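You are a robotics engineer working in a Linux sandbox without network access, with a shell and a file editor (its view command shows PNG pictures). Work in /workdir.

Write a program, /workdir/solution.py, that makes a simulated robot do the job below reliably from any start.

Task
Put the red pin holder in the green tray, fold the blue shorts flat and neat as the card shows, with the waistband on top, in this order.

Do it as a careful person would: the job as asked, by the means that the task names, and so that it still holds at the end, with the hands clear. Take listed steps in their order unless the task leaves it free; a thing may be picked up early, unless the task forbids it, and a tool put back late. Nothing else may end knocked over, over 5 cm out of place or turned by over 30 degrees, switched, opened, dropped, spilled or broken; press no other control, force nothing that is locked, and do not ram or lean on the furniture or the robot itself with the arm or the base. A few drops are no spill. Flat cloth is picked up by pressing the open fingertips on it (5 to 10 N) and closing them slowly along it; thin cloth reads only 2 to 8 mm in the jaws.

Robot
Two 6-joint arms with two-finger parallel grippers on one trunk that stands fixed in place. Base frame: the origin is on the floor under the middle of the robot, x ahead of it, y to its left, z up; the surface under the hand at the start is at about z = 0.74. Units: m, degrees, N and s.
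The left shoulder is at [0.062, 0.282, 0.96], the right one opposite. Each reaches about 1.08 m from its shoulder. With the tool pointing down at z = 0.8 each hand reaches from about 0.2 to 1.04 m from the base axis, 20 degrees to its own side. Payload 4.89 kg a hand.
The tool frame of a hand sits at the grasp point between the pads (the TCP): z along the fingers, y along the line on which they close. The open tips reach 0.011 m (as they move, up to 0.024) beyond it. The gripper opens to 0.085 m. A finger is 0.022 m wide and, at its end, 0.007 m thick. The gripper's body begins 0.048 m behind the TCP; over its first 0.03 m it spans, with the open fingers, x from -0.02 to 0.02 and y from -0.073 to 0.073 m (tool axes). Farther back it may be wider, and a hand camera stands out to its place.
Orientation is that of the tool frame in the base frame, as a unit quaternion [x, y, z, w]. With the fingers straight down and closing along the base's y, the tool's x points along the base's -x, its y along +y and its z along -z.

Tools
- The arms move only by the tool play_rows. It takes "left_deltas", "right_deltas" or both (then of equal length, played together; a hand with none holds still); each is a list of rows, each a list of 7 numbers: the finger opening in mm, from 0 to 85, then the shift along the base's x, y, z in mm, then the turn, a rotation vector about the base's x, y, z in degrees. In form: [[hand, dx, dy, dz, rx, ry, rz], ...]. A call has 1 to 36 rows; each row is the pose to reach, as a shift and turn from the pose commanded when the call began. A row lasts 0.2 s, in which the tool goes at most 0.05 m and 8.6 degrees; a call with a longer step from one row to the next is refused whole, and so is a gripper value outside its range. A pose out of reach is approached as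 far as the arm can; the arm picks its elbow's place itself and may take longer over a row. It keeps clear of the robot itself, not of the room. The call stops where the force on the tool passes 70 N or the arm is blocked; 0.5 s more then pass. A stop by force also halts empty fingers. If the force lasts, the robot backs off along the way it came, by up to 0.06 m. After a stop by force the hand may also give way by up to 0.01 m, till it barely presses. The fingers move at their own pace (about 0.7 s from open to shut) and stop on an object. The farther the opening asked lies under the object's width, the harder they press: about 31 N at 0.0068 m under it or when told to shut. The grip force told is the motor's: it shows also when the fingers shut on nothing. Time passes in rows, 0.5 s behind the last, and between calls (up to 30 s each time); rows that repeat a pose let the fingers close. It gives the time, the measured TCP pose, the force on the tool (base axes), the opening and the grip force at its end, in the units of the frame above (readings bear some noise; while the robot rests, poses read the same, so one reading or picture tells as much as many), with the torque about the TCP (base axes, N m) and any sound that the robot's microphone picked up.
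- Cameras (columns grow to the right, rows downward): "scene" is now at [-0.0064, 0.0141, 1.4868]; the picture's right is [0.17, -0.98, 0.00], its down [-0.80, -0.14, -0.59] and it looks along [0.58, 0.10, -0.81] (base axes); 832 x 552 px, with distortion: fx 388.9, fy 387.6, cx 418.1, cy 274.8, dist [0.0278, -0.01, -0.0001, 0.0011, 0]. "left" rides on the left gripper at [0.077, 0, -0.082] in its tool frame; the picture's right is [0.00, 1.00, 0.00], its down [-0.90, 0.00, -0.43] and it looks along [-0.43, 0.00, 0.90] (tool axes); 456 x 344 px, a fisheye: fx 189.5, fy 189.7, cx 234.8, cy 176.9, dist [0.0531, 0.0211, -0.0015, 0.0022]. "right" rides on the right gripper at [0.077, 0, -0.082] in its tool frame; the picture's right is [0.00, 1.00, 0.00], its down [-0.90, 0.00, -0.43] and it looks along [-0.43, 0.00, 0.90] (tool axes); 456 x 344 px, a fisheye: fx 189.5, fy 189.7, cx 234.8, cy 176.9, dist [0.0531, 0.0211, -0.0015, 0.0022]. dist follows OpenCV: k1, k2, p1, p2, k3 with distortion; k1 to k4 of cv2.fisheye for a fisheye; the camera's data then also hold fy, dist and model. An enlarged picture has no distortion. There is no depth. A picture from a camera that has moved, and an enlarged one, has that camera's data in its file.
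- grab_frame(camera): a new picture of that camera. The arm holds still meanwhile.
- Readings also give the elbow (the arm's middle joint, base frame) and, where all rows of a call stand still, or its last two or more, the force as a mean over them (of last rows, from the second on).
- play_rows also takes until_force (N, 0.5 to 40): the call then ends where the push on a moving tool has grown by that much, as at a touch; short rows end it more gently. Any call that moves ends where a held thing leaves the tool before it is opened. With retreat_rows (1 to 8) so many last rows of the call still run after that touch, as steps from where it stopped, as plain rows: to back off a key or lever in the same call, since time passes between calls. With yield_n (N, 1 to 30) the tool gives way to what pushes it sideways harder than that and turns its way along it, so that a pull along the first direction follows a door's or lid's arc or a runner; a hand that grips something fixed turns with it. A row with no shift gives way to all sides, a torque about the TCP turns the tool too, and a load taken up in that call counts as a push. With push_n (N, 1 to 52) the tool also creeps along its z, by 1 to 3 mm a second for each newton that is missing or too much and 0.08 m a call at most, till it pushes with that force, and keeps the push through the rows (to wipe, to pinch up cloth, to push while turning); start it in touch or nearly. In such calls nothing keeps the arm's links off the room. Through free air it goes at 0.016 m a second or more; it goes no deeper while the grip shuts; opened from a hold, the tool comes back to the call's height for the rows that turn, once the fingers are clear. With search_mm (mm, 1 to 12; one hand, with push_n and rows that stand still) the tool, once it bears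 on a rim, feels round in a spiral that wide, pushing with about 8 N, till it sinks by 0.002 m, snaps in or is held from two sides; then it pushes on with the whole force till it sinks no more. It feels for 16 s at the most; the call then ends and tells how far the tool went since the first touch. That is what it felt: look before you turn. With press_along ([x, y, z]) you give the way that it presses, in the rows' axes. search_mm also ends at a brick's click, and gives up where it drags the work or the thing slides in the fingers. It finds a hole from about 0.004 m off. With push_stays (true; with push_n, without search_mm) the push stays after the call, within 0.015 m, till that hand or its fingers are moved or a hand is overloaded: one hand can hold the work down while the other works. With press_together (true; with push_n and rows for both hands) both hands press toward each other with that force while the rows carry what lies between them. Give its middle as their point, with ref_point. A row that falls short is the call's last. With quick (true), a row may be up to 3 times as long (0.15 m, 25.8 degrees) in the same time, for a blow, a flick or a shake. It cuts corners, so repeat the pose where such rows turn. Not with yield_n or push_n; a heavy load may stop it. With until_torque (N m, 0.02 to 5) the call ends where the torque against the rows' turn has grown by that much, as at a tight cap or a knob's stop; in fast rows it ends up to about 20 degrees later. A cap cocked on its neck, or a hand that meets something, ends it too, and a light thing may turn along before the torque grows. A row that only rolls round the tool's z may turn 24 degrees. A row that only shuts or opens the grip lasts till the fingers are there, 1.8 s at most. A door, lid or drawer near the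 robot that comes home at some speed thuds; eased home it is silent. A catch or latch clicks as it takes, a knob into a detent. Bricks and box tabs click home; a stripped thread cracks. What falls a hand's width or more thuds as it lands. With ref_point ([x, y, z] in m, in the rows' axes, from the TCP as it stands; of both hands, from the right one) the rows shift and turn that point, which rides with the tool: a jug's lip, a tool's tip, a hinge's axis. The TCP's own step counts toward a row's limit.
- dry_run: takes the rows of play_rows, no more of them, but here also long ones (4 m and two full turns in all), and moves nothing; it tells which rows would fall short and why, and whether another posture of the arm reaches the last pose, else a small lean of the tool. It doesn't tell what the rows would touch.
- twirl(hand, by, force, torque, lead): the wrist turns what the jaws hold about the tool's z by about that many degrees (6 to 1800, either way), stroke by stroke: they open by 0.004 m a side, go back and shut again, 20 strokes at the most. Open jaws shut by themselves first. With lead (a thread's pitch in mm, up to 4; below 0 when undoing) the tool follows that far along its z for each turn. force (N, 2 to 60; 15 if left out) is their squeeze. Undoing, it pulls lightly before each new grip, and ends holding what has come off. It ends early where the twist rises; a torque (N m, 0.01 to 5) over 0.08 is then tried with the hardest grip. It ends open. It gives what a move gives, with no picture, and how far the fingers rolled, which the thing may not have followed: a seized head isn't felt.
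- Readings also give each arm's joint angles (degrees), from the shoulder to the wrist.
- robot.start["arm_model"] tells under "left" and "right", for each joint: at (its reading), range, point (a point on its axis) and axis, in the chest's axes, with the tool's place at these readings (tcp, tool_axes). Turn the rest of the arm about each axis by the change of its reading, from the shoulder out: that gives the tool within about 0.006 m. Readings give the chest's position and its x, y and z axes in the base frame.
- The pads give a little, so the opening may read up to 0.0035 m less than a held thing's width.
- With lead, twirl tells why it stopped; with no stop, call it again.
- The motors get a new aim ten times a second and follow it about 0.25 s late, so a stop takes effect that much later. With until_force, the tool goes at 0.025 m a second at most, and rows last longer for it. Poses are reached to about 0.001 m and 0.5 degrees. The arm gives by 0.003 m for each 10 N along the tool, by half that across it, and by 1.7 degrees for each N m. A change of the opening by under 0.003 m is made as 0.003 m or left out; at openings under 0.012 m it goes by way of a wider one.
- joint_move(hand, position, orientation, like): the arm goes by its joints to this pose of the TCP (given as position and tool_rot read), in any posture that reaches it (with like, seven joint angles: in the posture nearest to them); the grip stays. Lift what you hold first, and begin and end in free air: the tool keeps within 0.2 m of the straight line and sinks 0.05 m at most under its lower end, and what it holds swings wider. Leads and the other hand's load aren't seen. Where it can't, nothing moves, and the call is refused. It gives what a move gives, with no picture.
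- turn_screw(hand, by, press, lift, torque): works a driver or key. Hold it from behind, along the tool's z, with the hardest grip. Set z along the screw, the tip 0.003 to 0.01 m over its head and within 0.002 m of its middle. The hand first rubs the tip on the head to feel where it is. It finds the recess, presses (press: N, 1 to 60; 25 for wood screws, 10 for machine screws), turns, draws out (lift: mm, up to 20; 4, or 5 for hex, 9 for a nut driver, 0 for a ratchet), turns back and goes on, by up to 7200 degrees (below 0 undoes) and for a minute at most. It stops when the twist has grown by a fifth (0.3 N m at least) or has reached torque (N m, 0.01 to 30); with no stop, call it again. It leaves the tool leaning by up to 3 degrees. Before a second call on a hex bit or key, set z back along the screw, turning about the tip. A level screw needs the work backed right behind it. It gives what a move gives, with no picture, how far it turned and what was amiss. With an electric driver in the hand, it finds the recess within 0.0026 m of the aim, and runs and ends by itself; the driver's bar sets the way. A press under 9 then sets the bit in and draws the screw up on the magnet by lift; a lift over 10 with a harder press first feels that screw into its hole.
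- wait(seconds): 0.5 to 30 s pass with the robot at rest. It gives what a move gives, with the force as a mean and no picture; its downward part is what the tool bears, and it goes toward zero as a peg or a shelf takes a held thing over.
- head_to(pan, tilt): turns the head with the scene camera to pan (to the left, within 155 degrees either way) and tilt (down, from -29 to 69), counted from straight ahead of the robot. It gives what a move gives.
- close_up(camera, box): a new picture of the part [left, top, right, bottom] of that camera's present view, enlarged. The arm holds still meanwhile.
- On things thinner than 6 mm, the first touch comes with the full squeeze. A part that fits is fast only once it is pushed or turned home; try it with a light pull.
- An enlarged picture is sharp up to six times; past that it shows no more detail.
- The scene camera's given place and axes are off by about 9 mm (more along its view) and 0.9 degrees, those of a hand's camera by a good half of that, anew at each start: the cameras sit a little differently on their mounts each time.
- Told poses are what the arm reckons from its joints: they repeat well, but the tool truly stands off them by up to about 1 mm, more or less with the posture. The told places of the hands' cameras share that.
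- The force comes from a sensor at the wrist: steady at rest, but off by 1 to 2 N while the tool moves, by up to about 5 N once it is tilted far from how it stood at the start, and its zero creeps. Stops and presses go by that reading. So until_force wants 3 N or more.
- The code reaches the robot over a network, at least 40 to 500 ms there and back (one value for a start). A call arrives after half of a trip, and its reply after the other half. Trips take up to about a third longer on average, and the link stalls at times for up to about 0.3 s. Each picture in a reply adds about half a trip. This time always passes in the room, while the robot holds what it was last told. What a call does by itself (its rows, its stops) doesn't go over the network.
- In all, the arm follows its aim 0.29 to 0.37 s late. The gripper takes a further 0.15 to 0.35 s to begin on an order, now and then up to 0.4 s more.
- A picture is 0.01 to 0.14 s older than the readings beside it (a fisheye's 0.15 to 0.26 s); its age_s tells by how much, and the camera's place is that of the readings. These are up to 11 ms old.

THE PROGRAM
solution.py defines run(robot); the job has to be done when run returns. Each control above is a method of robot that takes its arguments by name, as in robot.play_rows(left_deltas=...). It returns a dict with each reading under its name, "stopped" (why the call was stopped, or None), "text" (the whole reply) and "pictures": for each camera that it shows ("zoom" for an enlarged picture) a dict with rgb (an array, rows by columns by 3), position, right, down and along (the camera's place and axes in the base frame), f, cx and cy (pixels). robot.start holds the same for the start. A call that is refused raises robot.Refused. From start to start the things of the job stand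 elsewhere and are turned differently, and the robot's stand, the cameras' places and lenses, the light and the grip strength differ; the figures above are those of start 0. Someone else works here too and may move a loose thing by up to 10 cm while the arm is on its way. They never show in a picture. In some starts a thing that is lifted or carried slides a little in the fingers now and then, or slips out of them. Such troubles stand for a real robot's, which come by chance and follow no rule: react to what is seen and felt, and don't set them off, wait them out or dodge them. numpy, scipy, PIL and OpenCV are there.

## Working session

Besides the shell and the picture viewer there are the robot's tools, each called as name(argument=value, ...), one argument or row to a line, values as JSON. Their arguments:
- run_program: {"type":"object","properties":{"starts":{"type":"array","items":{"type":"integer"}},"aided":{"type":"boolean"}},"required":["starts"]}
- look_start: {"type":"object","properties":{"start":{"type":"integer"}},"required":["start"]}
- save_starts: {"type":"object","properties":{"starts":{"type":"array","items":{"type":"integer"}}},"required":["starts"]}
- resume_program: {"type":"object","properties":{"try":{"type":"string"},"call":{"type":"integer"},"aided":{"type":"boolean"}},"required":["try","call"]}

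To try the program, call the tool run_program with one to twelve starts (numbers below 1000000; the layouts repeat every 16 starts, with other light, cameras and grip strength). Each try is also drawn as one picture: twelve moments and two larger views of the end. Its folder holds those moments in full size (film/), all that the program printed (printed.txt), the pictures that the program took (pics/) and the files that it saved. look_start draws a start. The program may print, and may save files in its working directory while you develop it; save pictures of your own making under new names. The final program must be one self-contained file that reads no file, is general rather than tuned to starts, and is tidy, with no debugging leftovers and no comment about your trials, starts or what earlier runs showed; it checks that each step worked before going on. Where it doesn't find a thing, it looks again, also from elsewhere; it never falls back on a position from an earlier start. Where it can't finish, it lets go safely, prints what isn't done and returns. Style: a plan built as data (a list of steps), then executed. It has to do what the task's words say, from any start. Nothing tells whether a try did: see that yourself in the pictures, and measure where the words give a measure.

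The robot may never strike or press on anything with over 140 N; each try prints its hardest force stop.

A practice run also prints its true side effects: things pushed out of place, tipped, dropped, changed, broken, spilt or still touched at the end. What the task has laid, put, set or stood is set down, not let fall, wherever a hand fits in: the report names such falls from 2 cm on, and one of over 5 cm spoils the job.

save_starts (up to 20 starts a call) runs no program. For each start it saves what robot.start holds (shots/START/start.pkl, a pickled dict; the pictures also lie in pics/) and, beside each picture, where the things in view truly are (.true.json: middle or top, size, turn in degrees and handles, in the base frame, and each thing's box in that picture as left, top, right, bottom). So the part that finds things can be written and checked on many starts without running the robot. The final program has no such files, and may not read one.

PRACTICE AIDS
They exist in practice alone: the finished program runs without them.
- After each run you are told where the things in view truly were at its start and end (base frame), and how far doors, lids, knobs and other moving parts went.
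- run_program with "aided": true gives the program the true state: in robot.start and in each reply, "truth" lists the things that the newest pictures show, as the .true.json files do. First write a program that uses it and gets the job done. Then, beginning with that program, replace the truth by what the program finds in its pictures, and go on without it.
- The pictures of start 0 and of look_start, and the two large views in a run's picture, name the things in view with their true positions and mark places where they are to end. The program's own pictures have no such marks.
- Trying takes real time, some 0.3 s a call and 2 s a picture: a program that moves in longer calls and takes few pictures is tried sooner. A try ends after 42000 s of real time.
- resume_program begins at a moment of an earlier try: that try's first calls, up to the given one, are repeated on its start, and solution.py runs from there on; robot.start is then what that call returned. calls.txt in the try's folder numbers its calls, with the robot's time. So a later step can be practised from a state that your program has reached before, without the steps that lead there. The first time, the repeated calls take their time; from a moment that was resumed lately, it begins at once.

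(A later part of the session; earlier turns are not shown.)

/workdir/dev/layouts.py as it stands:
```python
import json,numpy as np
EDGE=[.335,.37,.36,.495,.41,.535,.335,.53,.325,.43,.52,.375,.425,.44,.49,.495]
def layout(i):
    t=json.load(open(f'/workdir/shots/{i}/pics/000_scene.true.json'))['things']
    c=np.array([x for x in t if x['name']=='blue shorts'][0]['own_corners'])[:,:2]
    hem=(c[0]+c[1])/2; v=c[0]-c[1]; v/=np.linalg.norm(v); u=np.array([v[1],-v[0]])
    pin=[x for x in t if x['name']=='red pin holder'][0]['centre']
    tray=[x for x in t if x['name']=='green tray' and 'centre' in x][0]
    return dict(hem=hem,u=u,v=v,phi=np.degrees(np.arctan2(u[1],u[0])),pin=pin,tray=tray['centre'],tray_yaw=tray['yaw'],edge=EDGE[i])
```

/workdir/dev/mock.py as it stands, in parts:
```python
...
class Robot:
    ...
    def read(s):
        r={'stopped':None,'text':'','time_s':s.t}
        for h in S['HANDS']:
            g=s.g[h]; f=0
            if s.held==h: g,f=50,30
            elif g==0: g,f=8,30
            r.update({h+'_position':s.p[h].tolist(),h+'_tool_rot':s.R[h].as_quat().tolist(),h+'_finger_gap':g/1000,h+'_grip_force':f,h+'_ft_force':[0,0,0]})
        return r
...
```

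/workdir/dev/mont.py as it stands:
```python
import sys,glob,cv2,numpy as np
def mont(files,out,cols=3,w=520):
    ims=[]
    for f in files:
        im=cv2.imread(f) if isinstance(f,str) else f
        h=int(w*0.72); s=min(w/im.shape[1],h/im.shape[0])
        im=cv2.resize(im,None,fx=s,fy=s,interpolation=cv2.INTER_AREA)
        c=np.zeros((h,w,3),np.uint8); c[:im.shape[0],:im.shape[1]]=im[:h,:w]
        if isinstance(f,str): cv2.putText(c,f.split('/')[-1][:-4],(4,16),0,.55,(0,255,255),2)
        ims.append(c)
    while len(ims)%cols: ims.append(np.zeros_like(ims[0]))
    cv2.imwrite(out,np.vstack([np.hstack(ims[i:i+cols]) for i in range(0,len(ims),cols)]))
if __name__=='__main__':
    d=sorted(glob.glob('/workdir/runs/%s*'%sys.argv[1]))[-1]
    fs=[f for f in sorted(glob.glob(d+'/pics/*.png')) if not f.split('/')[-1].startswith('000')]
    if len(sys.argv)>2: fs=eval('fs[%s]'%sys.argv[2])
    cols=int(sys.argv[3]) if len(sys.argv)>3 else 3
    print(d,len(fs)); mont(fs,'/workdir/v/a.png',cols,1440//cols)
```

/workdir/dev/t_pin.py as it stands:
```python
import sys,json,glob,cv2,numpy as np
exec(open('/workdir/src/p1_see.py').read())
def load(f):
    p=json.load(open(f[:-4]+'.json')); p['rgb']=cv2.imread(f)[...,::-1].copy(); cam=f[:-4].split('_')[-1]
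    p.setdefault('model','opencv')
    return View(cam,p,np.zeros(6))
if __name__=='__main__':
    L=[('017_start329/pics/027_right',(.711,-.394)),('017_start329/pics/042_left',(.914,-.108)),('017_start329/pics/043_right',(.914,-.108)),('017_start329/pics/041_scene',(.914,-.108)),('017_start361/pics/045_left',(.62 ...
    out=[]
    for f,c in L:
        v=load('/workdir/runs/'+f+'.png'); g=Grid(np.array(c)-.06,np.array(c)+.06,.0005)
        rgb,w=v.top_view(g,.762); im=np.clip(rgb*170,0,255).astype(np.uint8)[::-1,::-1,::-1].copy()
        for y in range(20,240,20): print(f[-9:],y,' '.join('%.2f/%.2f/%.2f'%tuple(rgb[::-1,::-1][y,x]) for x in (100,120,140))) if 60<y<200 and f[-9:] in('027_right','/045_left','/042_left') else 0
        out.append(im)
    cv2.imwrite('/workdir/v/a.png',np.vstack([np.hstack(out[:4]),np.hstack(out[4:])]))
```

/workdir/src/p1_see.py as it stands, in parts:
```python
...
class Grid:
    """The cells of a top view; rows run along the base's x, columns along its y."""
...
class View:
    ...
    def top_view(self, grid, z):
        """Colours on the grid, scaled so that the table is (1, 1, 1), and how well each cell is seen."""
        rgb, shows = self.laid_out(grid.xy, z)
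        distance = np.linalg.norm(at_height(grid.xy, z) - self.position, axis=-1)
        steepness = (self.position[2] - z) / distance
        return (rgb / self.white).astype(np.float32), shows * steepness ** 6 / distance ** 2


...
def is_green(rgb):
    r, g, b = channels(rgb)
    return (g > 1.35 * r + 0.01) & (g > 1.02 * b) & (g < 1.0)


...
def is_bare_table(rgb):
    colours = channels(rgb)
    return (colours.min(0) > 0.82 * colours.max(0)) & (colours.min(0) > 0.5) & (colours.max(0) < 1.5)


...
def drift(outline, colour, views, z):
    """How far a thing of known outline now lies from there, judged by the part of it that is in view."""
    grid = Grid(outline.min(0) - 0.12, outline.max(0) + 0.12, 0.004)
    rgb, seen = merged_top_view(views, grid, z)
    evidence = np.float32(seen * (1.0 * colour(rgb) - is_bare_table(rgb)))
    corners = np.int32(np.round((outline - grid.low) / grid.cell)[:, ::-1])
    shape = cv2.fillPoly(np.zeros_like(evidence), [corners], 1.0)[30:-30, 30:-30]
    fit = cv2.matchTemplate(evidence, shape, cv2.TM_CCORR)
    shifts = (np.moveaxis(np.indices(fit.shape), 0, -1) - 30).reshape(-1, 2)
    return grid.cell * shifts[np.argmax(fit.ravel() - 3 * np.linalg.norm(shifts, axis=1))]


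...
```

run_program(
  starts=[480,496,512,528,544,560,489,498,523,541,553,567],
  aided=true,
)

```text
start 480: the program ran to its end; ended at 64 s after 46 calls; force stops 0; side effects: none; picture: runs/019_start480/film.png
truly, at the start (base frame, m): red pin holder middle [0.605, -0.266, 0.758], turned -45.0 degrees; green tray top [0.486, 0.463, 0.744], turned -79.0 degrees; blue shorts middle [0.547, 0.08, 0.743], its own corners (two of the hem, then the upper outer ends) [[0.366, 0.32, 0.748], [0.365, -0.16, 0.748], [0.729, -0.068, 0.748], [0.729, 0.224, 0.752]], the middle of its top edge [0.73, 0.08, 0.742], 100% lying open; green tray middle [0.486, 0.463, 0.752], turned -79.0 degrees; folding card middle [0.881, 0.085, 0.873], turned -89.0 degrees
truly, at the end (base frame, m): red pin holder middle [0.428, 0.464, 0.769], turned -77.0 degrees; green tray top [0.486, 0.463, 0.744], turned -79.0 degrees; blue shorts middle [0.547, 0.08, 0.743], its own corners (two of the hem, then the upper outer ends) [[0.366, 0.32, 0.748], [0.365, -0.16, 0.748], [0.729, -0.068, 0.748], [0.729, 0.224, 0.752]], the middle of its top edge [0.73, 0.08, 0.742], 100% lying open; green tray middle [0.486, 0.463, 0.752], turned -79.0 degrees
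put the pin holder in the tray: the right hand fell short of its goal
Done: the folded shorts are 0.477 m wide and 0.370 m long.
real 213 s

start 496: the program ran to its end; ended at 67 s after 38 calls; force stops 0; side effects: none; picture: runs/019_start496/film.png
truly, at the start (base frame, m): red pin holder middle [0.605, -0.266, 0.758], turned -45.0 degrees; green tray top [0.486, 0.463, 0.744], turned -79.0 degrees; blue shorts middle [0.547, 0.08, 0.743], its own corners (two of the hem, then the upper outer ends) [[0.366, 0.32, 0.748], [0.365, -0.16, 0.748], [0.729, -0.068, 0.748], [0.729, 0.224, 0.752]], the middle of its top edge [0.73, 0.08, 0.742], 100% lying open; green tray middle [0.486, 0.463, 0.752], turned -79.0 degrees; folding card middle [0.881, 0.085, 0.873], turned -89.0 degrees; tissue paper pack middle [0.935, 0.51, 0.752], turned -92.0 degrees
truly, at the end (base frame, m): red pin holder middle [0.518, 0.461, 0.762], turned -86.0 degrees; green tray top [0.486, 0.463, 0.744], turned -79.0 degrees; blue shorts middle [0.547, 0.08, 0.743], its own corners (two of the hem, then the upper outer ends) [[0.366, 0.32, 0.748], [0.365, -0.16, 0.748], [0.729, -0.068, 0.748], [0.729, 0.224, 0.752]], the middle of its top edge [0.73, 0.08, 0.742], 100% lying open; green tray middle [0.486, 0.463, 0.752], turned -79.0 degrees
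Done: the folded shorts are 0.476 m wide and 0.371 m long.
real 213 s

start 512: the program ran to its end; ended at 61 s after 38 calls; force stops 0; side effects: none; picture: runs/019_start512/film.png
truly, at the start (base frame, m): red pin holder middle [0.605, -0.266, 0.758], turned -45.0 degrees; green tray top [0.486, 0.463, 0.744], turned -79.0 degrees; blue shorts middle [0.547, 0.08, 0.743], its own corners (two of the hem, then the upper outer ends) [[0.366, 0.32, 0.748], [0.365, -0.16, 0.748], [0.729, -0.068, 0.748], [0.729, 0.224, 0.752]], the middle of its top edge [0.73, 0.08, 0.742], 100% lying open; green tray middle [0.486, 0.463, 0.752], turned -79.0 degrees; folding card middle [0.881, 0.085, 0.873], turned -89.0 degrees; tissue paper pack middle [0.935, 0.51, 0.752], turned -92.0 degrees
truly, at the end (base frame, m): red pin holder middle [0.489, 0.467, 0.762], turned -45.0 degrees; green tray top [0.486, 0.463, 0.744], turned -79.0 degrees; blue shorts middle [0.547, 0.08, 0.743], its own corners (two of the hem, then the upper outer ends) [[0.366, 0.32, 0.748], [0.365, -0.16, 0.748], [0.729, -0.068, 0.748], [0.729, 0.224, 0.752]], the middle of its top edge [0.73, 0.08, 0.742], 100% lying open; green tray middle [0.486, 0.463, 0.752], turned -79.0 degrees
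put the pin holder in the tray: the fingers missed the pin holder
Done: the folded shorts are 0.480 m wide and 0.372 m long.
real 195 s

start 528: the program ran to its end; ended at 60 s after 38 calls; force stops 0; side effects: none; picture: runs/019_start528/film.png
truly, at the start (base frame, m): red pin holder middle [0.605, -0.266, 0.758], turned -45.0 degrees; green tray top [0.486, 0.463, 0.744], turned -79.0 degrees; blue shorts middle [0.547, 0.08, 0.743], its own corners (two of the hem, then the upper outer ends) [[0.366, 0.32, 0.748], [0.365, -0.16, 0.748], [0.729, -0.068, 0.748], [0.729, 0.224, 0.752]], the middle of its top edge [0.73, 0.08, 0.742], 100% lying open; green tray middle [0.486, 0.463, 0.752], turned -79.0 degrees; folding card middle [0.881, 0.085, 0.873], turned -89.0 degrees
truly, at the end (base frame, m): red pin holder middle [0.489, 0.464, 0.762], turned -48.0 degrees; green tray top [0.486, 0.463, 0.744], turned -79.0 degrees; blue shorts middle [0.547, 0.08, 0.743], its own corners (two of the hem, then the upper outer ends) [[0.366, 0.32, 0.748], [0.365, -0.16, 0.748], [0.729, -0.068, 0.748], [0.729, 0.224, 0.752]], the middle of its top edge [0.73, 0.08, 0.742], 100% lying open; green tray middle [0.486, 0.463, 0.752], turned -79.0 degrees
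put the pin holder in the tray: a move was stopped (stopped in row 2 (right hand): the held thing left the tool; the commanded pose is now the measured one)
Done: the folded shorts are 0.477 m wide and 0.372 m long.
real 191 s

start 544: the program ran to its end; ended at 77 s after 62 calls; force stops 0; side effects: none; picture: runs/019_start544/film.png
truly, at the start (base frame, m): red pin holder middle [0.605, -0.266, 0.758], turned -45.0 degrees; green tray top [0.486, 0.463, 0.744], turned -79.0 degrees; blue shorts middle [0.547, 0.08, 0.743], its own corners (two of the hem, then the upper outer ends) [[0.366, 0.32, 0.748], [0.365, -0.16, 0.748], [0.729, -0.068, 0.748], [0.729, 0.224, 0.752]], the middle of its top edge [0.73, 0.08, 0.742], 100% lying open; green tray middle [0.486, 0.463, 0.752], turned -79.0 degrees; paper bag pack middle [0.935, -0.31, 0.755], turned -88.0 degrees; folding card middle [0.881, 0.085, 0.873], turned -89.0 degrees
truly, at the end (base frame, m): red pin holder middle [0.468, 0.462, 0.762], turned -81.0 degrees; green tray top [0.486, 0.463, 0.744], turned -79.0 degrees; blue shorts middle [0.547, 0.08, 0.743], its own corners (two of the hem, then the upper outer ends) [[0.366, 0.321, 0.747], [0.365, -0.16, 0.747], [0.73, -0.069, 0.747], [0.729, 0.224, 0.751]], the middle of its top edge [0.73, 0.08, 0.742], 100% lying open; green tray middle [0.486, 0.463, 0.752], turned -79.0 degrees
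put the pin holder in the tray: forced drop
put the pin holder in the tray: a move was stopped (stopped in row 6 (left hand): the held thing left the tool; the commanded pose is now the measured one)
Done: the folded shorts are 0.476 m wide and 0.370 m long.
real 279 s

start 560: the program ran to its end; ended at 45 s after 27 calls; force stops 0; side effects: none; picture: runs/019_start560/film.png
truly, at the start (base frame, m): red pin holder middle [0.605, -0.266, 0.758], turned -45.0 degrees; green tray top [0.486, 0.463, 0.744], turned -79.0 degrees; blue shorts middle [0.547, 0.08, 0.743], its own corners (two of the hem, then the upper outer ends) [[0.366, 0.32, 0.748], [0.365, -0.16, 0.748], [0.729, -0.068, 0.748], [0.729, 0.224, 0.752]], the middle of its top edge [0.73, 0.08, 0.742], 100% lying open; green tray middle [0.486, 0.463, 0.752], turned -79.0 degrees; folding card middle [0.881, 0.085, 0.873], turned -89.0 degrees
truly, at the end (base frame, m): red pin holder middle [0.476, 0.432, 0.769], turned 168.0 degrees; green tray top [0.486, 0.463, 0.744], turned -79.0 degrees; blue shorts middle [0.547, 0.08, 0.743], its own corners (two of the hem, then the upper outer ends) [[0.366, 0.32, 0.748], [0.365, -0.16, 0.748], [0.729, -0.068, 0.748], [0.729, 0.224, 0.752]], the middle of its top edge [0.73, 0.08, 0.742], 100% lying open; green tray middle [0.486, 0.463, 0.752], turned -79.0 degrees
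put the pin holder in the tray: forced drop
Done: the folded shorts are 0.477 m wide and 0.370 m long.
real 139 s

start 489: the program ran to its end; ended at 54 s after 39 calls; force stops 0; side effects: none; picture: runs/019_start489/film.png
truly, at the start (base frame, m): red pin holder middle [0.812, -0.385, 0.758], turned -174.0 degrees; green tray top [0.618, 0.301, 0.744], turned -104.0 degrees; blue shorts middle [0.713, -0.059, 0.743], its own corners (two of the hem, then the upper outer ends) [[0.547, 0.192, 0.748], [0.518, -0.287, 0.748], [0.886, -0.217, 0.748], [0.904, 0.074, 0.751]], the middle of its top edge [0.896, -0.07, 0.742], 100% lying open; green tray middle [0.618, 0.301, 0.752], turned -104.0 degrees
truly, at the end (base frame, m): red pin holder middle [0.592, 0.301, 0.762], turned 177.0 degrees; green tray top [0.618, 0.301, 0.744], turned -104.0 degrees; blue shorts middle [0.713, -0.059, 0.743], its own corners (two of the hem, then the upper outer ends) [[0.547, 0.192, 0.748], [0.518, -0.287, 0.748], [0.886, -0.217, 0.748], [0.904, 0.074, 0.751]], the middle of its top edge [0.896, -0.07, 0.742], 100% lying open
Done: the folded shorts are 0.478 m wide and 0.371 m long.
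real 182 s

start 498: the program ran to its end; ended at 87 s after 49 calls; force stops 0; side effects: none; picture: runs/019_start498/film.png
truly, at the start (base frame, m): red pin holder middle [0.71, -0.298, 0.758], turned 135.0 degrees; green tray top [0.666, 0.484, 0.744], turned -55.0 degrees; blue shorts middle [0.678, 0.059, 0.743], its own corners (two of the hem, then the upper outer ends) [[0.492, 0.295, 0.748], [0.502, -0.185, 0.748], [0.864, -0.085, 0.748], [0.857, 0.207, 0.752]], the middle of its top edge [0.861, 0.063, 0.742], 100% lying open; green tray middle [0.666, 0.484, 0.752], turned -55.0 degrees
truly, at the end (base frame, m): red pin holder middle [0.669, 0.488, 0.762], turned 134.0 degrees; green tray top [0.666, 0.484, 0.744], turned -55.0 degrees; blue shorts middle [0.678, 0.059, 0.743], its own corners (two of the hem, then the upper outer ends) [[0.492, 0.295, 0.748], [0.502, -0.185, 0.748], [0.864, -0.085, 0.748], [0.857, 0.207, 0.752]], the middle of its top edge [0.861, 0.063, 0.742], 100% lying open; green tray middle [0.666, 0.484, 0.752], turned -55.0 degrees
put the pin holder in the tray: the fingers met something on the way down to the pin holder
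Done: the folded shorts are 0.478 m wide and 0.374 m long.
real 267 s

start 523: the program ran to its end; ended at 62 s after 39 calls; force stops 0; side effects: none; picture: runs/019_start523/film.png
truly, at the start (base frame, m): red pin holder middle [0.74, -0.312, 0.758], turned -28.0 degrees; green tray top [0.663, 0.395, 0.744], turned -53.0 degrees; blue shorts middle [0.638, 0.025, 0.743], its own corners (two of the hem, then the upper outer ends) [[0.432, 0.244, 0.748], [0.483, -0.233, 0.748], [0.835, -0.103, 0.748], [0.804, 0.188, 0.752]], the middle of its top edge [0.82, 0.044, 0.742], 100% lying open; green tray middle [0.663, 0.395, 0.752], turned -53.0 degrees; paper bag pack middle [0.985, -0.41, 0.755], turned -88.0 degrees
truly, at the end (base frame, m): red pin holder middle [0.666, 0.378, 0.762], turned -44.0 degrees; green tray top [0.663, 0.395, 0.744], turned -53.0 degrees; blue shorts middle [0.638, 0.025, 0.743], its own corners (two of the hem, then the upper outer ends) [[0.432, 0.245, 0.746], [0.483, -0.234, 0.746], [0.836, -0.103, 0.747], [0.804, 0.188, 0.751]], the middle of its top edge [0.82, 0.044, 0.742], 100% lying open
Done: the folded shorts are 0.476 m wide and 0.370 m long.
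real 250 s

start 541: the program ran to its end; ended at 62 s after 38 calls; force stops 0; side effects: none; picture: runs/019_start541/film.png
truly, at the start (base frame, m): red pin holder middle [0.583, -0.306, 0.758], turned 96.0 degrees; green tray top [0.617, 0.427, 0.744], turned -70.0 degrees; blue shorts middle [0.703, 0.031, 0.743], its own corners (two of the hem, then the upper outer ends) [[0.505, 0.257, 0.748], [0.54, -0.222, 0.748], [0.896, -0.103, 0.748], [0.874, 0.188, 0.752]], the middle of its top edge [0.886, 0.044, 0.742], 100% lying open; green tray middle [0.617, 0.427, 0.752], turned -70.0 degrees
truly, at the end (base frame, m): red pin holder middle [0.634, 0.408, 0.762], turned 88.0 degrees; green tray top [0.617, 0.427, 0.744], turned -70.0 degrees; blue shorts middle [0.703, 0.031, 0.743], its own corners (two of the hem, then the upper outer ends) [[0.505, 0.257, 0.748], [0.54, -0.222, 0.748], [0.896, -0.103, 0.748], [0.874, 0.188, 0.752]], the middle of its top edge [0.886, 0.044, 0.742], 100% lying open; green tray middle [0.617, 0.427, 0.752], turned -70.0 degrees
Done: the folded shorts are 0.477 m wide and 0.372 m long.
real 199 s

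start 553: the program ran to its end; ended at 64 s after 40 calls; force stops 0; side effects: none; picture: runs/019_start553/film.png
truly, at the start (base frame, m): red pin holder middle [0.812, -0.385, 0.758], turned -174.0 degrees; green tray top [0.618, 0.301, 0.744], turned -104.0 degrees; blue shorts middle [0.713, -0.059, 0.743], its own corners (two of the hem, then the upper outer ends) [[0.547, 0.192, 0.748], [0.518, -0.287, 0.748], [0.886, -0.217, 0.748], [0.904, 0.074, 0.751]], the middle of its top edge [0.896, -0.07, 0.742], 100% lying open; green tray middle [0.618, 0.301, 0.752], turned -104.0 degrees
truly, at the end (base frame, m): red pin holder middle [0.623, 0.302, 0.762], turned -153.0 degrees; green tray top [0.618, 0.301, 0.744], turned -104.0 degrees; blue shorts middle [0.715, -0.057, 0.743], its own corners (two of the hem, then the upper outer ends) [[0.547, 0.193, 0.746], [0.526, -0.291, 0.746], [0.887, -0.206, 0.744], [0.904, 0.074, 0.751]], the middle of its top edge [0.896, -0.068, 0.742], 100% lying open
put the pin holder in the tray: a move was stopped (stopped in row 7 (right hand): the held thing left the tool; the commanded pose is now the measured one)
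Done: the folded shorts are 0.479 m wide and 0.373 m long.
real 269 s

start 567: the program ran to its end; ended at 66 s after 39 calls; force stops 0; side effects: none; picture: runs/019_start567/film.png
truly, at the start (base frame, m): red pin holder middle [0.914, -0.33, 0.758], turned 86.0 degrees; green tray top [0.772, 0.423, 0.744], turned -61.0 degrees; blue shorts middle [0.736, -0.026, 0.743], its own corners (two of the hem, then the upper outer ends) [[0.564, 0.221, 0.748], [0.546, -0.259, 0.748], [0.913, -0.18, 0.748], [0.923, 0.112, 0.752]], the middle of its top edge [0.919, -0.033, 0.742], 100% lying open; green tray middle [0.772, 0.423, 0.752], turned -61.0 degrees
truly, at the end (base frame, m): red pin holder middle [0.79, 0.406, 0.769], turned 29.0 degrees; green tray top [0.772, 0.423, 0.744], turned -61.0 degrees; blue shorts middle [0.736, -0.026, 0.743], its own corners (two of the hem, then the upper outer ends) [[0.564, 0.221, 0.748], [0.546, -0.259, 0.748], [0.913, -0.18, 0.748], [0.923, 0.112, 0.752]], the middle of its top edge [0.919, -0.033, 0.742], 100% lying open
put the pin holder in the tray: forced drop
Done: the folded shorts are 0.477 m wide and 0.369 m long.
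real 211 s
```

```bash
cd /workdir && for s in 480 496 560 567 544 553; do echo "#### $s"; grep -v '^    T' runs/019_start$s/log.txt | sed -n '7,$p' | grep -v 'look_wide\|let_go' | sed 's/move_pin_holder>//; s/real [0-9]* //; s/array//g; s/np.float64//g' | cut -c1-230; done
```

```text
#### 480
hover_over_pin_holder>travel>move t=11.7 | l [0.4193, 0.6399, 1.051] F[0.6, -0.5, 0.4] g85.3/0 | r [0.5949, -0.2646, 0.8569] F[-0.9, 0.7, 0.4] g85.3/0 
lift_pin_holder>move t=14.2 | r [0.5947, -0.267, 0.8164] F[-0.3, 0.2, 0.8] g73.9/0 
lift_pin_holder>feel_down t=17.0 | r [0.595, -0.267, 0.7669] F[-0.7, 0.2, 0.4] g73.9/0 
lift_pin_holder>move t=18.4 | r [0.5949, -0.267, 0.767] F[-1.0, 0.0, 0.9] g49.1/21 
lift_pin_holder>carry_pin_holder>carry_pin_holder>move t=19.7 | r [0.5949, -0.267, 0.8065] F[-0.7, 0.4, -0.1] g49.1/21 
carry_pin_holder>carry_pin_holder>move t=22.3 | r [0.5773, -0.2676, 0.8064] F[0.8, -0.2, -0.5] g49.1/21 
feel_down t=24.4 | r [0.5769, -0.2665, 0.7833] F[1.6, 0.3, 0.6] g49.1/21 ["stopped in row 7 (right hand): the force on the tool changed by as much as was asked; the commanded pose now lies on the row's line, as far along as the to
feel_down t=25.6 | r [0.5769, -0.2666, 0.7828] F[0.8, -0.6, -1.0] g49.1/21 ["stopped in row 3 (right hand): the force on the tool changed by as much as was asked; the commanded pose now lies on the row's line, as far along as the 
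move t=28.1 | r [0.5767, -0.2673, 0.8569] F[0.9, -0.3, -0.3] g85.3/0 
    pin seen PinHolder(middle=([ 0.59137153, -0.26749783]), top=([0.99987295, 0.01593985])) true [0.591, -0.267, 0.765] tilt 90 yaw -90.0
    plan PinHolder(middle=([ 0.59137153, -0.26749783]), top=([0.99987295, 0.01593985])) (Hold(hand='right', yaw=(0.9133247319531534), lean=-30), Hold(hand='right', yaw=45, lean=(25.0)), True)
hover_over_pin_holder>travel>move t=30.0 | l [0.4195, 0.6399, 1.0511] F[0.4, -0.5, 0.3] g85.3/0 | r [0.6021, -0.2677, 0.857] F[0.3, -0.8, 0.0] g85.3/0 
lift_pin_holder>move t=32.5 | r [0.5934, -0.2688, 0.8164] F[1.0, 0.1, 0.8] g74.3/0 
lift_pin_holder>feel_down t=35.3 | r [0.5948, -0.2683, 0.7667] F[0.4, -0.2, 0.1] g74.3/0 
lift_pin_holder>move t=37.2 | r [0.5948, -0.2684, 0.7667] F[1.1, -0.7, 0.3] g49.1/20 
lift_pin_holder>carry_pin_holder>carry_pin_holder>move t=38.4 | r [0.5927, -0.2686, 0.8068] F[0.8, -0.1, -0.9] g49.1/20 
carry_pin_holder>carry_pin_holder>move t=43.9 | r [0.4793, 0.4565, 0.8069] F[-0.6, 0.2, -0.1] g49.1/20 
    drift [-0.06  -0.012]
follow_tray>carry_pin_holder>carry_pin_holder>move t=45.7 | r [0.42, 0.4445, 0.8069] F[-0.3, 0.1, 0.3] g49.1/20 
    drift [-0.056 -0.012]
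follow_tray>carry_pin_holder>carry_pin_holder>move t=47.5 | r [0.3935, 0.4395, 0.807] F[-0.4, 0.6, 0.0] g49.1/21 ['right hand out of reach, approached as far as the arm can: row 2 (row 2: the arm would meet the other arm; short by
    pin seen PinHolder(middle=([0.42394716, 0.46354701]), top=([0.95296252, 0.30308815])) true [0.428, 0.464, 0.769] tilt 90 yaw -77.0
    state: hem [0.364 0.08 ] 0.0 edge 0.345 pin PinHolder(middle=([0.42394716, 0.46354701]), top=([0.95296252, 0.30308815])) true [0.428, 0.464, 0.769] tray [0.48586535 0.46317309] true [0.486, 0.463, 0.752]
 t=64.1 | l [0.4195, 0.6401, 1.0504] F[0.7, -0.2, -0.3] g85.3/0 | r [0.4203, -0.6402, 1.0506] F[0.3, 0.3, 0.1] g85.3/0 
#### 496
hover_over_pin_holder>travel>move t=14.7 | l [0.4201, 0.6394, 1.0517] F[0.4, 0.2, 0.0] g85.3/0 | r [0.6148, -0.2631, 0.8562] F[-0.2, -0.9, 0.3] g85.3/0 
lift_pin_holder>move t=17.1 | r [0.6174, -0.2651, 0.8167] F[0.1, -1.0, 0.4] g74.0/0 
lift_pin_holder>feel_down t=20.2 | r [0.6173, -0.2634, 0.7664] F[0.0, -0.7, 1.0] g74.0/0 
lift_pin_holder>move t=21.7 | r [0.6176, -0.2633, 0.7664] F[0.4, -0.6, 0.7] g50.0/29 
lift_pin_holder>carry_pin_holder>carry_pin_holder>move t=23.1 | r [0.6165, -0.2644, 0.8067] F[-0.2, -1.2, 0.1] g50.0/29 
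carry_pin_holder>carry_pin_holder>move t=25.8 | r [0.5565, -0.2677, 0.8076] F[-0.4, 0.0, -0.5] g50.0/29 
feel_down t=27.9 | r [0.5566, -0.2676, 0.7858] F[-0.1, 0.6, 0.3] g50.0/29 ["stopped in row 7 (right hand): the force on the tool changed by as much as was asked; the commanded pose now lies on the row's line, as far along as the t
feel_down t=29.3 | r [0.5562, -0.2677, 0.7858] F[-0.4, 0.4, 0.5] g50.0/29 ["stopped in row 3 (right hand): the force on the tool changed by as much as was asked; the commanded pose now lies on the row's line, as far along as the t
move t=32.3 | r [0.5558, -0.2678, 0.8566] F[-0.8, 0.7, -0.2] g85.3/0 
    pin seen PinHolder(middle=([ 0.5544559 , -0.27473072]), top=([-0.99644106, -0.0842924 ])) true [0.539, -0.277, 0.765] tilt 90 yaw -79.0
    plan PinHolder(middle=([ 0.5544559 , -0.27473072]), top=([-0.99644106, -0.0842924 ])) (Hold(hand='left', yaw=(4.835336586542184), lean=15), Hold(hand='left', yaw=0, lean=(-40.0)), True)
hover_over_pin_holder>travel>move t=39.5 | l [0.5501, -0.2744, 0.8563] F[-0.2, 0.5, 0.7] g85.3/0 | r [0.4197, -0.6401, 1.0511] F[-0.3, 0.2, 0.0] g85.3/0 
lift_pin_holder>move t=41.9 | l [0.555, -0.2749, 0.8161] F[0.2, 0.2, 0.8] g74.4/0 
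lift_pin_holder>feel_down t=45.0 | l [0.5548, -0.2753, 0.7666] F[-0.1, 0.1, 0.5] g74.4/0 
lift_pin_holder>move t=47.6 | l [0.5533, -0.2756, 0.7657] F[0.3, 0.6, 1.0] g50.4/29 
lift_pin_holder>carry_pin_holder>carry_pin_holder>move t=49.0 | l [0.5551, -0.2754, 0.806] F[0.1, 0.5, -0.2] g50.4/29 
carry_pin_holder>carry_pin_holder>move t=54.7 | l [0.5022, 0.464, 0.8069] F[0.6, 0.2, -0.6] g50.4/29 
    drift [ 0.    -0.004]
feel_down t=58.6 | l [0.503, 0.463, 0.7673] F[1.0, 1.1, 1.1] g50.4/29 ["stopped in row 9 (left hand): the force on the tool changed by as much as was asked; the commanded pose now lies on the row's line, as far along as the tool g
move t=62.0 | l [0.5015, 0.4625, 0.8558] F[0.8, 0.8, 0.0] g85.3/0 
    pin seen PinHolder(middle=([0.51851909, 0.45743695]), top=([0., 0.])) true [0.518, 0.461, 0.762] tilt 0 yaw -86.0
    state: hem [0.364 0.079] -0.2 edge 0.34750000000000003 pin PinHolder(middle=([0.51851909, 0.45743695]), top=([0., 0.])) true [0.518, 0.461, 0.762] tray [0.48882958 0.46307033] true [0.486, 0.463, 0.752]
 t=66.7 | l [0.4198, 0.6403, 1.0512] F[-0.2, 0.5, -0.5] g85.3/0 | r [0.42, -0.6399, 1.0512] F[-0.1, 0.2, -0.3] g85.3/0 
#### 560
    plan PinHolder(middle=([ 0.60243169, -0.26413154]), top=([0., 0.])) (Hold(hand='left', yaw=0, lean=0), Hold(hand='left', yaw=0, lean=0), True)
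hover_over_pin_holder>travel>move t=12.8 | l [0.6024, -0.2646, 0.8544] F[0.1, 0.5, 0.8] g85.1/0 | r [0.4202, -0.6409, 1.0507] F[-0.4, 0.3, -0.3] g85.1/0 
lift_pin_holder>move t=14.8 | l [0.6038, -0.2649, 0.8137] F[1.0, 0.5, 0.4] g74.4/0 
lift_pin_holder>feel_down t=17.6 | l [0.6039, -0.2649, 0.7648] F[0.3, 0.1, -0.2] g74.4/0 
lift_pin_holder>move t=19.3 | l [0.6039, -0.2648, 0.7648] F[0.8, 0.1, 0.4] g49.3/22 
lift_pin_holder>carry_pin_holder>carry_pin_holder>move t=20.6 | l [0.6035, -0.2645, 0.8035] F[0.4, 0.1, -0.4] g49.3/21 
carry_pin_holder>carry_pin_holder>move t=25.9 | l [0.501, 0.4007, 0.8042] F[0.1, -1.3, -0.1] g49.3/22 
carry_pin_holder t=28.2 | l [0.5011, 0.3995, 0.8042] F[-0.6, -1.1, 0.4] g62.5/0 
    DROP 5 [0.502 0.401]
carry_pin_holder t=30.8 | l [0.501, 0.4015, 0.8442] F[0.6, 0.3, 0.5] g38.5/0 
    pin seen PinHolder(middle=([0.4764346 , 0.43024262]), top=([0.1818092 , 0.98333383])) true [0.476, 0.432, 0.769] tilt 90 yaw 168.0
    state: hem [0.365 0.081] -0.2 edge 0.35 pin PinHolder(middle=([0.4764346 , 0.43024262]), top=([0.1818092 , 0.98333383])) true [0.476, 0.432, 0.769] tray [0.48881251 0.46281886] true [0.486, 0.463, 0.752]
 t=44.1 | l [0.4203, 0.6398, 1.0503] F[1.1, -0.5, 0.6] g85.1/0 | r [0.4194, -0.639, 1.0507] F[-0.1, 0.0, -0.3] g85.1/0 
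#### 567
    plan PinHolder(middle=([ 0.9084938 , -0.33024982]), top=([0., 0.])) (Hold(hand='right', yaw=0, lean=0), Hold(hand='right', yaw=0, lean=0), False)
hover_over_pin_holder>travel>move t=12.9 | l [0.4196, 0.6402, 1.0513] F[0.4, -0.3, -0.2] g85.2/0 | r [0.9081, -0.3306, 0.8536] F[-0.3, -0.1, -0.1] g85.2/0 
lift_pin_holder>move t=15.5 | r [0.9117, -0.3315, 0.8146] F[-0.1, 0.2, 0.4] g74.0/0 
lift_pin_holder>feel_down t=18.5 | r [0.9111, -0.3305, 0.7643] F[-0.3, -0.2, 0.4] g74.0/0 
lift_pin_holder>move t=20.2 | r [0.9111, -0.3306, 0.7644] F[-0.3, -0.6, 1.0] g50.0/21 
lift_pin_holder>carry_pin_holder>carry_pin_holder>move t=21.4 | r [0.9111, -0.3315, 0.8036] F[-0.1, -0.1, -0.6] g50.0/20 
carry_pin_holder>carry_pin_holder>move t=26.6 | r [0.63, 0.2798, 0.8043] F[-0.1, -0.3, -0.4] g50.0/21 
feel_down t=29.3 | r [0.6301, 0.2801, 0.7643] F[-0.3, -1.0, 4.2] g50.0/20 
move t=31.8 | r [0.6305, 0.2799, 0.8518] F[-0.1, -0.2, -0.1] g85.2/0 
    pin seen PinHolder(middle=([0.63043642, 0.27800287]), top=([0., 0.])) true [0.633, 0.28, 0.758] tilt 0 yaw 86.0
    plan PinHolder(middle=([0.63043642, 0.27800287]), top=([0., 0.])) (Hold(hand='left', yaw=30, lean=0), Hold(hand='left', yaw=30, lean=0), True)
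hover_over_pin_holder>travel>move t=37.8 | l [0.6311, 0.2778, 0.8537] F[0.7, 0.7, 0.0] g85.2/0 | r [0.4189, -0.6401, 1.0502] F[0.1, -0.3, 0.4] g85.2/0 
lift_pin_holder>move t=39.8 | l [0.6305, 0.2801, 0.815] F[0.5, -0.2, -0.1] g74.4/0 
lift_pin_holder>feel_down t=42.8 | l [0.6304, 0.279, 0.7638] F[1.0, 0.1, 0.1] g74.4/0 
lift_pin_holder>move t=44.5 | l [0.6315, 0.2792, 0.764] F[1.1, -0.4, 0.4] g50.0/21 
lift_pin_holder>carry_pin_holder>carry_pin_holder>move t=45.7 | l [0.6308, 0.2792, 0.8035] F[0.5, -0.2, -0.8] g50.0/21 
carry_pin_holder>carry_pin_holder>move t=48.0 | l [0.8073, 0.3682, 0.8044] F[0.3, 0.1, -1.5] g50.0/21 
carry_pin_holder t=50.0 | l [0.807, 0.3684, 0.8042] F[-0.3, 0.5, -0.8] g61.6/0 
    DROP 5 [0.807 0.368]
carry_pin_holder t=52.7 | l [0.8071, 0.3684, 0.8443] F[0.4, 0.4, -0.6] g37.6/0 
    pin seen PinHolder(middle=([0.79481569, 0.40607843]), top=([-0.40233952,  0.91549053])) true [0.79, 0.406, 0.769] tilt 90 yaw 29.0
    state: hem [ 0.554 -0.02 ] -2.3 edge 0.5475 pin PinHolder(middle=([0.79481569, 0.40607843]), top=([-0.40233952,  0.91549053])) true [0.79, 0.406, 0.769] tray [0.77401602 0.42325276] true [0.772, 0.423, 0.752]
 t=65.4 | l [0.42, 0.6396, 1.05] F[0.9, -0.2, -0.4] g85.2/0 | r [0.42, -0.6397, 1.0516] F[0.2, -0.3, 0.1] g85.2/0 
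#### 544
    plan PinHolder(middle=([ 0.60225595, -0.26516865]), top=([0., 0.])) (Hold(hand='left', yaw=0, lean=0), Hold(hand='left', yaw=0, lean=0), True)
hover_over_pin_holder>travel>move t=11.5 | l [0.6025, -0.2656, 0.8541] F[-0.5, 0.8, 0.1] g85.2/0 | r [0.4201, -0.6403, 1.0508] F[-0.2, 0.1, -0.3] g85.2/0 
lift_pin_holder>move t=12.9 | l [0.604, -0.2658, 0.8141] F[-0.6, 0.7, 0.0] g74.4/0 
lift_pin_holder>feel_down t=15.8 | l [0.6039, -0.2665, 0.7642] F[-0.3, 0.7, 0.0] g74.4/0 
lift_pin_holder>move t=17.1 | l [0.6038, -0.2665, 0.7644] F[-0.4, 0.8, 0.4] g49.2/22 
lift_pin_holder>carry_pin_holder>carry_pin_holder>move t=18.1 | l [0.604, -0.2665, 0.8039] F[-0.9, 0.2, -0.7] g49.2/23 
carry_pin_holder>carry_pin_holder>move t=21.2 | l [0.7094, 0.0784, 0.8039] F[-1.0, 0.4, -0.1] g49.2/23 
carry_pin_holder t=23.1 | l [0.7094, 0.0784, 0.8039] F[-0.7, 0.2, 0.2] g62.4/0 
    DROP 4 [0.71  0.078]
carry_pin_holder t=25.6 | l [0.7095, 0.0783, 0.8444] F[-0.3, 0.0, -0.2] g38.4/0 
    pin seen PinHolder(middle=([0.75791772, 0.07366456]), top=([0., 0.])) true [0.758, 0.074, 0.765] tilt 90 yaw -93.0
    plan PinHolder(middle=([0.75791772, 0.07366456]), top=([0., 0.])) (Hold(hand='left', yaw=0, lean=0), Hold(hand='left', yaw=0, lean=0), True)
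hover_over_pin_holder>travel>move t=35.3 | l [0.7582, 0.0729, 0.8535] F[-0.1, 0.1, 0.0] g85.2/0 | r [0.4195, -0.6413, 1.0508] F[-0.2, 0.6, -0.4] g85.2/0 
    plan PinHolder(middle=([0.76174494, 0.0738242 ]), top=([ 0.99990522, -0.01376787])) (Hold(hand='left', yaw=(-0.7888659009023513), lean=-15), Hold(hand='left', yaw=0, lean=(25.0)), True)
hover_over_pin_holder>travel>move t=36.9 | l [0.7677, 0.0747, 0.8561] F[-0.6, 0.9, -0.6] g85.2/0 | r [0.4209, -0.64, 1.0511] F[-0.1, 0.4, -0.2] g85.2/0 
lift_pin_holder>move t=39.0 | l [0.758, 0.0744, 0.8169] F[-0.4, 1.2, 0.4] g74.4/0 
lift_pin_holder>feel_down t=41.9 | l [0.7579, 0.0751, 0.7661] F[0.1, 0.5, -0.1] g74.4/0 
lift_pin_holder>move t=43.3 | l [0.7579, 0.075, 0.7663] F[0.2, 0.2, 0.1] g49.6/22 
lift_pin_holder>carry_pin_holder>carry_pin_holder>move t=44.4 | l [0.7572, 0.0761, 0.8058] F[0.1, 0.4, -0.6] g49.6/22 
carry_pin_holder>carry_pin_holder>move t=46.1 | l [0.6598, 0.2119, 0.8066] F[-0.1, 0.2, 0.1] g38.4/0 ['stopped in row 6 (left hand): the held thing left the tool; the commanded pose is now the measured one']
    pin seen PinHolder(middle=([0.66138549, 0.2072229 ]), top=([0., 0.])) true [0.658, 0.211, 0.767] tilt 90 yaw -90.0
    plan PinHolder(middle=([0.66138549, 0.2072229 ]), top=([0., 0.])) (Hold(hand='left', yaw=-30, lean=0), Hold(hand='left', yaw=-30, lean=0), True)
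hover_over_pin_holder>travel>move t=55.9 | l [0.662, 0.2075, 0.8547] F[-0.8, 0.3, 0.4] g85.2/0 | r [0.4198, -0.6399, 1.0518] F[-0.1, 0.2, 0.2] g85.2/0 
    plan PinHolder(middle=([0.66386438, 0.20838644]), top=([0.99547999, 0.09497153])) (Hold(hand='left', yaw=(5.449680956152719), lean=-30), Hold(hand='left', yaw=0, lean=(25.0)), True)
hover_over_pin_holder>travel>move t=58.2 | l [0.6737, 0.2091, 0.8577] F[-0.2, 0.8, -0.7] g85.2/0 | r [0.4203, -0.6411, 1.0503] F[0.2, 0.3, 0.0] g85.2/0 
lift_pin_holder>move t=59.6 | l [0.6597, 0.2132, 0.8158] F[0.0, 0.9, -0.1] g74.4/0 
lift_pin_holder>feel_down t=62.1 | l [0.6602, 0.2131, 0.773] F[-0.1, 1.1, -0.1] g74.4/0 
lift_pin_holder>move t=63.4 | l [0.6603, 0.2131, 0.773] F[-0.2, 1.1, 0.0] g50.0/23 
lift_pin_holder>carry_pin_holder>carry_pin_holder>move t=64.5 | l [0.6599, 0.2123, 0.8075] F[0.1, 0.7, -1.3] g50.0/22 
carry_pin_holder>carry_pin_holder>move t=67.2 | l [0.4781, 0.4638, 0.8075] F[-0.8, -0.9, 0.0] g49.6/22 
    drift [ 0.004 -0.004]
feel_down t=69.7 | l [0.4788, 0.4632, 0.7788] F[-1.8, 0.1, 0.9] g49.6/22 ["stopped in row 8 (left hand): the force on the tool changed by as much as was asked; the commanded pose now lies on the row's line, as far along as the too
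feel_down t=70.8 | l [0.4788, 0.463, 0.7781] F[-1.2, 0.2, 0.8] g49.2/22 ["stopped in row 2 (left hand): the force on the tool changed by as much as was asked; the commanded pose now lies on the row's line, as far along as the tool
move t=73.6 | l [0.4775, 0.4635, 0.8574] F[-1.2, -0.7, 0.3] g85.2/0 
    pin seen PinHolder(middle=([0.47036253, 0.46219652]), top=([0., 0.])) true [0.468, 0.462, 0.762] tilt 0 yaw -81.0
    state: hem [0.365 0.08 ] -0.2 edge 0.35 pin PinHolder(middle=([0.47036253, 0.46219652]), top=([0., 0.])) true [0.468, 0.462, 0.762] tray [0.48730773 0.46346155] true [0.486, 0.463, 0.752]
 t=77.3 | l [0.4203, 0.6403, 1.0507] F[-0.3, 0.4, -0.6] g85.2/0 | r [0.42, -0.6395, 1.0508] F[0.0, 0.4, 0.0] g85.2/0 
#### 553
    plan PinHolder(middle=([ 0.810164  , -0.38399123]), top=([0., 0.])) (Hold(hand='right', yaw=0, lean=12), Hold(hand='right', yaw=0, lean=12), True)
hover_over_pin_holder>travel>move t=15.4 | l [0.4194, 0.6397, 1.0507] F[0.1, 0.0, 0.2] g85.1/0 | r [0.8064, -0.3838, 0.8556] F[-0.3, -0.7, -0.3] g85.1/0 
lift_pin_holder>move t=17.8 | r [0.8056, -0.3858, 0.8161] F[0.4, 0.3, 1.0] g74.4/0 
lift_pin_holder>feel_down t=20.7 | r [0.8061, -0.3867, 0.7662] F[-0.1, 0.2, 0.3] g74.0/0 
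lift_pin_holder>move t=22.1 | r [0.8061, -0.3868, 0.7664] F[-0.1, -0.1, 1.4] g49.6/39 
lift_pin_holder>carry_pin_holder>carry_pin_holder>move t=23.2 | r [0.8056, -0.3863, 0.8053] F[-0.7, 0.5, -0.8] g49.6/40 
carry_pin_holder>carry_pin_holder>move t=25.2 | r [0.8443, -0.1976, 0.8064] F[-0.8, -1.1, 1.5] g38.5/1 ['stopped in row 7 (right hand): the held thing left the tool; the commanded pose is now the measured one']
    pin seen PinHolder(middle=([ 0.8530074 , -0.23138478]), top=([0., 0.])) true [0.855, -0.229, 0.758] tilt 0 yaw -151.0
    plan PinHolder(middle=([ 0.8530074 , -0.23138478]), top=([0., 0.])) (Hold(hand='right', yaw=0, lean=12), Hold(hand='right', yaw=0, lean=12), True)
hover_over_pin_holder>travel>move t=38.3 | l [0.4198, 0.6408, 1.0509] F[0.2, -0.2, -0.3] g85.1/0 | r [0.8492, -0.2332, 0.8563] F[0.8, 0.2, -0.1] g85.1/0 
lift_pin_holder>move t=40.0 | r [0.8486, -0.2303, 0.8159] F[-1.1, 0.1, 1.3] g74.4/0 
lift_pin_holder>feel_down t=43.4 | r [0.8489, -0.2297, 0.7725] F[-0.8, 0.3, 1.0] g74.4/0 
lift_pin_holder>move t=44.8 | r [0.8489, -0.2297, 0.7725] F[-0.5, -0.2, 1.0] g49.6/39 
lift_pin_holder>carry_pin_holder>carry_pin_holder>move t=45.9 | r [0.8485, -0.2304, 0.8059] F[-0.4, -0.2, -0.7] g49.6/39 
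carry_pin_holder>carry_pin_holder>move t=50.5 | r [0.6154, 0.3021, 0.8057] F[0.2, -0.2, -0.1] g49.2/39 
    drift [0.004 0.   ]
feel_down t=53.5 | r [0.6164, 0.3021, 0.7789] F[0.0, -0.7, 0.8] g49.2/39 ["stopped in row 9 (right hand): the force on the tool changed by as much as was asked; the commanded pose now lies on the row's line, as far along as the to
feel_down t=54.7 | r [0.6164, 0.3021, 0.7788] F[0.0, -0.2, -0.2] g49.2/39 ["stopped in row 3 (right hand): the force on the tool changed by as much as was asked; the commanded pose now lies on the row's line, as far along as the t
move t=56.8 | r [0.6164, 0.3018, 0.8558] F[0.3, -0.3, 0.0] g85.1/0 
    pin seen PinHolder(middle=([0.62380595, 0.30018871]), top=([0., 0.])) true [0.623, 0.302, 0.762] tilt 0 yaw -153.0
    state: hem [ 0.53  -0.047] -3.4 edge 0.44499999999999995 pin PinHolder(middle=([0.62380595, 0.30018871]), top=([0., 0.])) true [0.623, 0.302, 0.762] tray [0.62011343 0.30172279] true [0.618, 0.301, 0.752]
 t=64.0 | l [0.4201, 0.6396, 1.0509] F[0.4, -0.2, -0.2] g85.1/0 | r [0.4186, -0.6401, 1.0514] F[0.5, 1.0, 0.1] g85.1/0 
```

```bash
cd /workdir && ls runs/019_start480/pics | grep png | tr '\n' ' '; python3 - <<'E'
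import sys,glob; sys.path.insert(0,'dev')
from mont import mont
exec(open('/workdir/dev/t_pin.py').read().split("if __name__")[0])
fs=sorted(glob.glob('runs/019_start480/pics/*.png'))
fs=[f for f in fs if 33<int(f.split('/')[-1][:3])<44][:4]
ims=list(fs)
g=Grid((.26,.24),(.70,.68),.001)
for f in fs:
    v=load(f); v.fingers_open=False
    rgb,w=v.top_view(g,.755); im=np.clip(rgb*170,0,255).astype(np.uint8)[...,::-1].copy()
    im[is_green(rgb)]=(0,255,0); im[is_bare_table(rgb)]=(255,200,200); im[w<=0]=0
    ims.append(im[::-1,::-1].copy())
mont(ims,'v/a.png',4,400)
E
```

```text
000_left.png 000_right.png 000_scene.png 003_scene.png 004_left.png 005_right.png 007_left.png 008_right.png 011_right.png 012_scene.png 023_right.png 024_scene.png 026_right.png 027_scene.png 035_right.png 036_scene.png 038_right.png 039_scene.png 048_scene.png 049_left.png 050_right.png 054_zoom.png 
```

View /workdir/v/a.png

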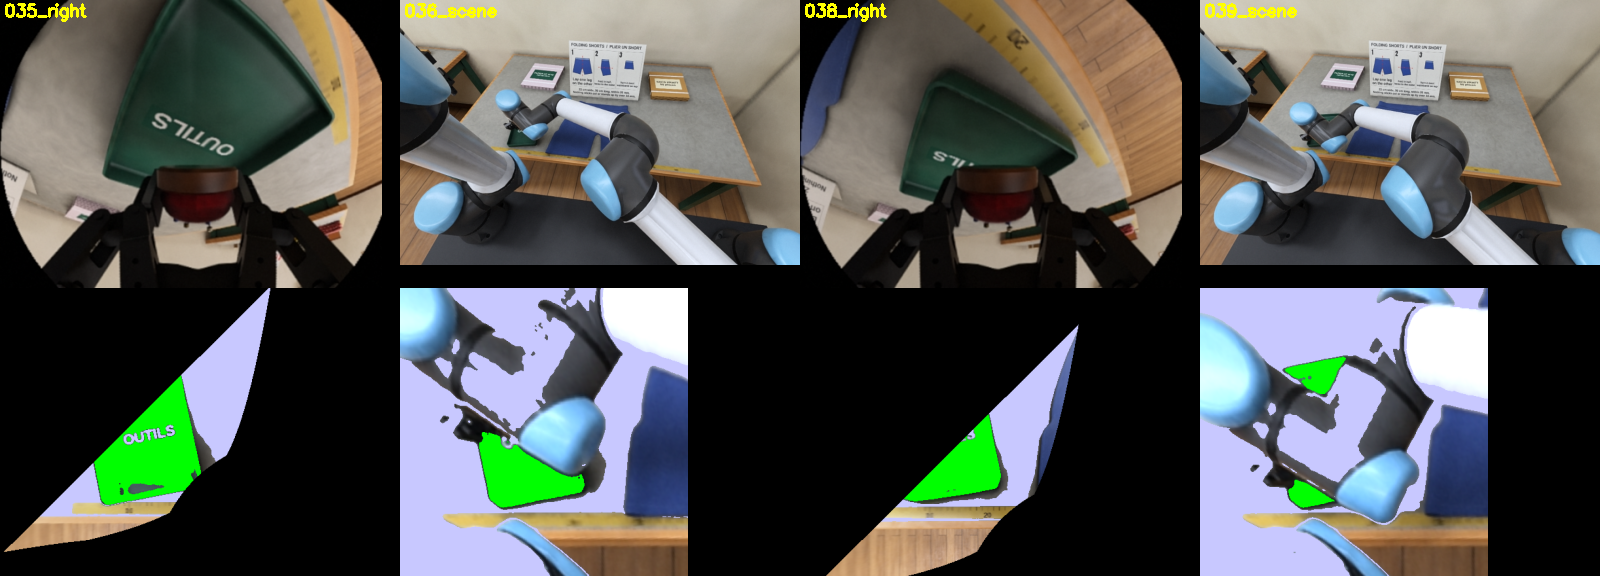

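```bash
cd /workdir && python3 - <<'E'
p='src/p1_see.py'; s=open(p).read()
s=s.replace('''    evidence = np.float32(seen * (1.0 * colour(rgb) - is_bare_table(rgb)))
''','''    evidence = np.float32(seen * np.where(colour(rgb), 1, -1 * (rgb.max(-1) > 0.5)))
''')
open(p,'w').write(s)
E
cat > dev/t_drift.py <<'E'
import sys; sys.path.insert(0,'/workdir/dev')
exec(open('/workdir/dev/t_pin.py').read().split("if __name__")[0])
from layouts import layout
rng=np.random.default_rng(0); out=[]
for d in sorted(glob.glob('/workdir/runs/01[4-9]_*')):
    L=layout(int(d.split('start')[-1])%16); box=cv2.boxPoints((tuple(L['tray'][:2]),(.14,.2),L['tray_yaw'])).astype(float)
    for f in sorted(glob.glob(d+'/pics/*.png')):
        if 'scene' in f or 'zoom' in f: continue
        p=json.load(open(f[:-4]+'.json')); ax=np.array([p['right'],p['down'],p['along']]); a=np.arcsin(.43)
        z=ax[2]*np.cos(a)-ax[1]*np.sin(a); x=-ax[2]*np.sin(a)-ax[1]*np.cos(a); tcp=np.array(p['position'])-.077*x+.082*z
        if np.linalg.norm(tcp[:2]-L['tray'][:2])<.03 and tcp[2]<.87:
            v=load(f); v.fingers_open=tcp[2]>.84
            e0=np.linalg.norm(drift(box,is_green,[v],.755)); out.append((v.fingers_open,e0,f[-32:]))
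A=[o for o in out if not o[0]];B=[o for o in out if o[0]]
for X in (A,B): print(len(X),np.percentile([o[1] for o in X],[50,90,100]),sorted(X,key=lambda o:-o[1])[:5])
E
python3 dev/t_drift.py
```

```text
68 [0.00565685 0.012      0.09541488] [(np.False_, np.float64(0.09541488353501251), 's/015_start197/pics/036_left.png'), (np.False_, np.float64(0.01649242250247064), 's/018_start413/pics/019_left.png'), (np.False_, np.float64(0.012649110640673518), 's/014_start149/pics/033_left.png'), (np.False_, np.float64(0.012), 's/015_start166/pics/032_left.png'), (np.False_, np.float64(0.012), 's/015_start191/pics/033_left.png')]
66 [0.00565685 0.00894427 0.01442221] [(np.True_, np.float64(0.014422205101855958), 's/016_start163/pics/040_left.png'), (np.True_, np.float64(0.012649110640673518), 's/014_start149/pics/038_left.png'), (np.True_, np.float64(0.012649110640673518), 's/014_start158/pics/038_left.png'), (np.True_, np.float64(0.012649110640673518), 's/015_start191/pics/038_left.png'), (np.True_, np.float64(0.012649110640673518), 's/018_start413/pics/024_left.png')]
```

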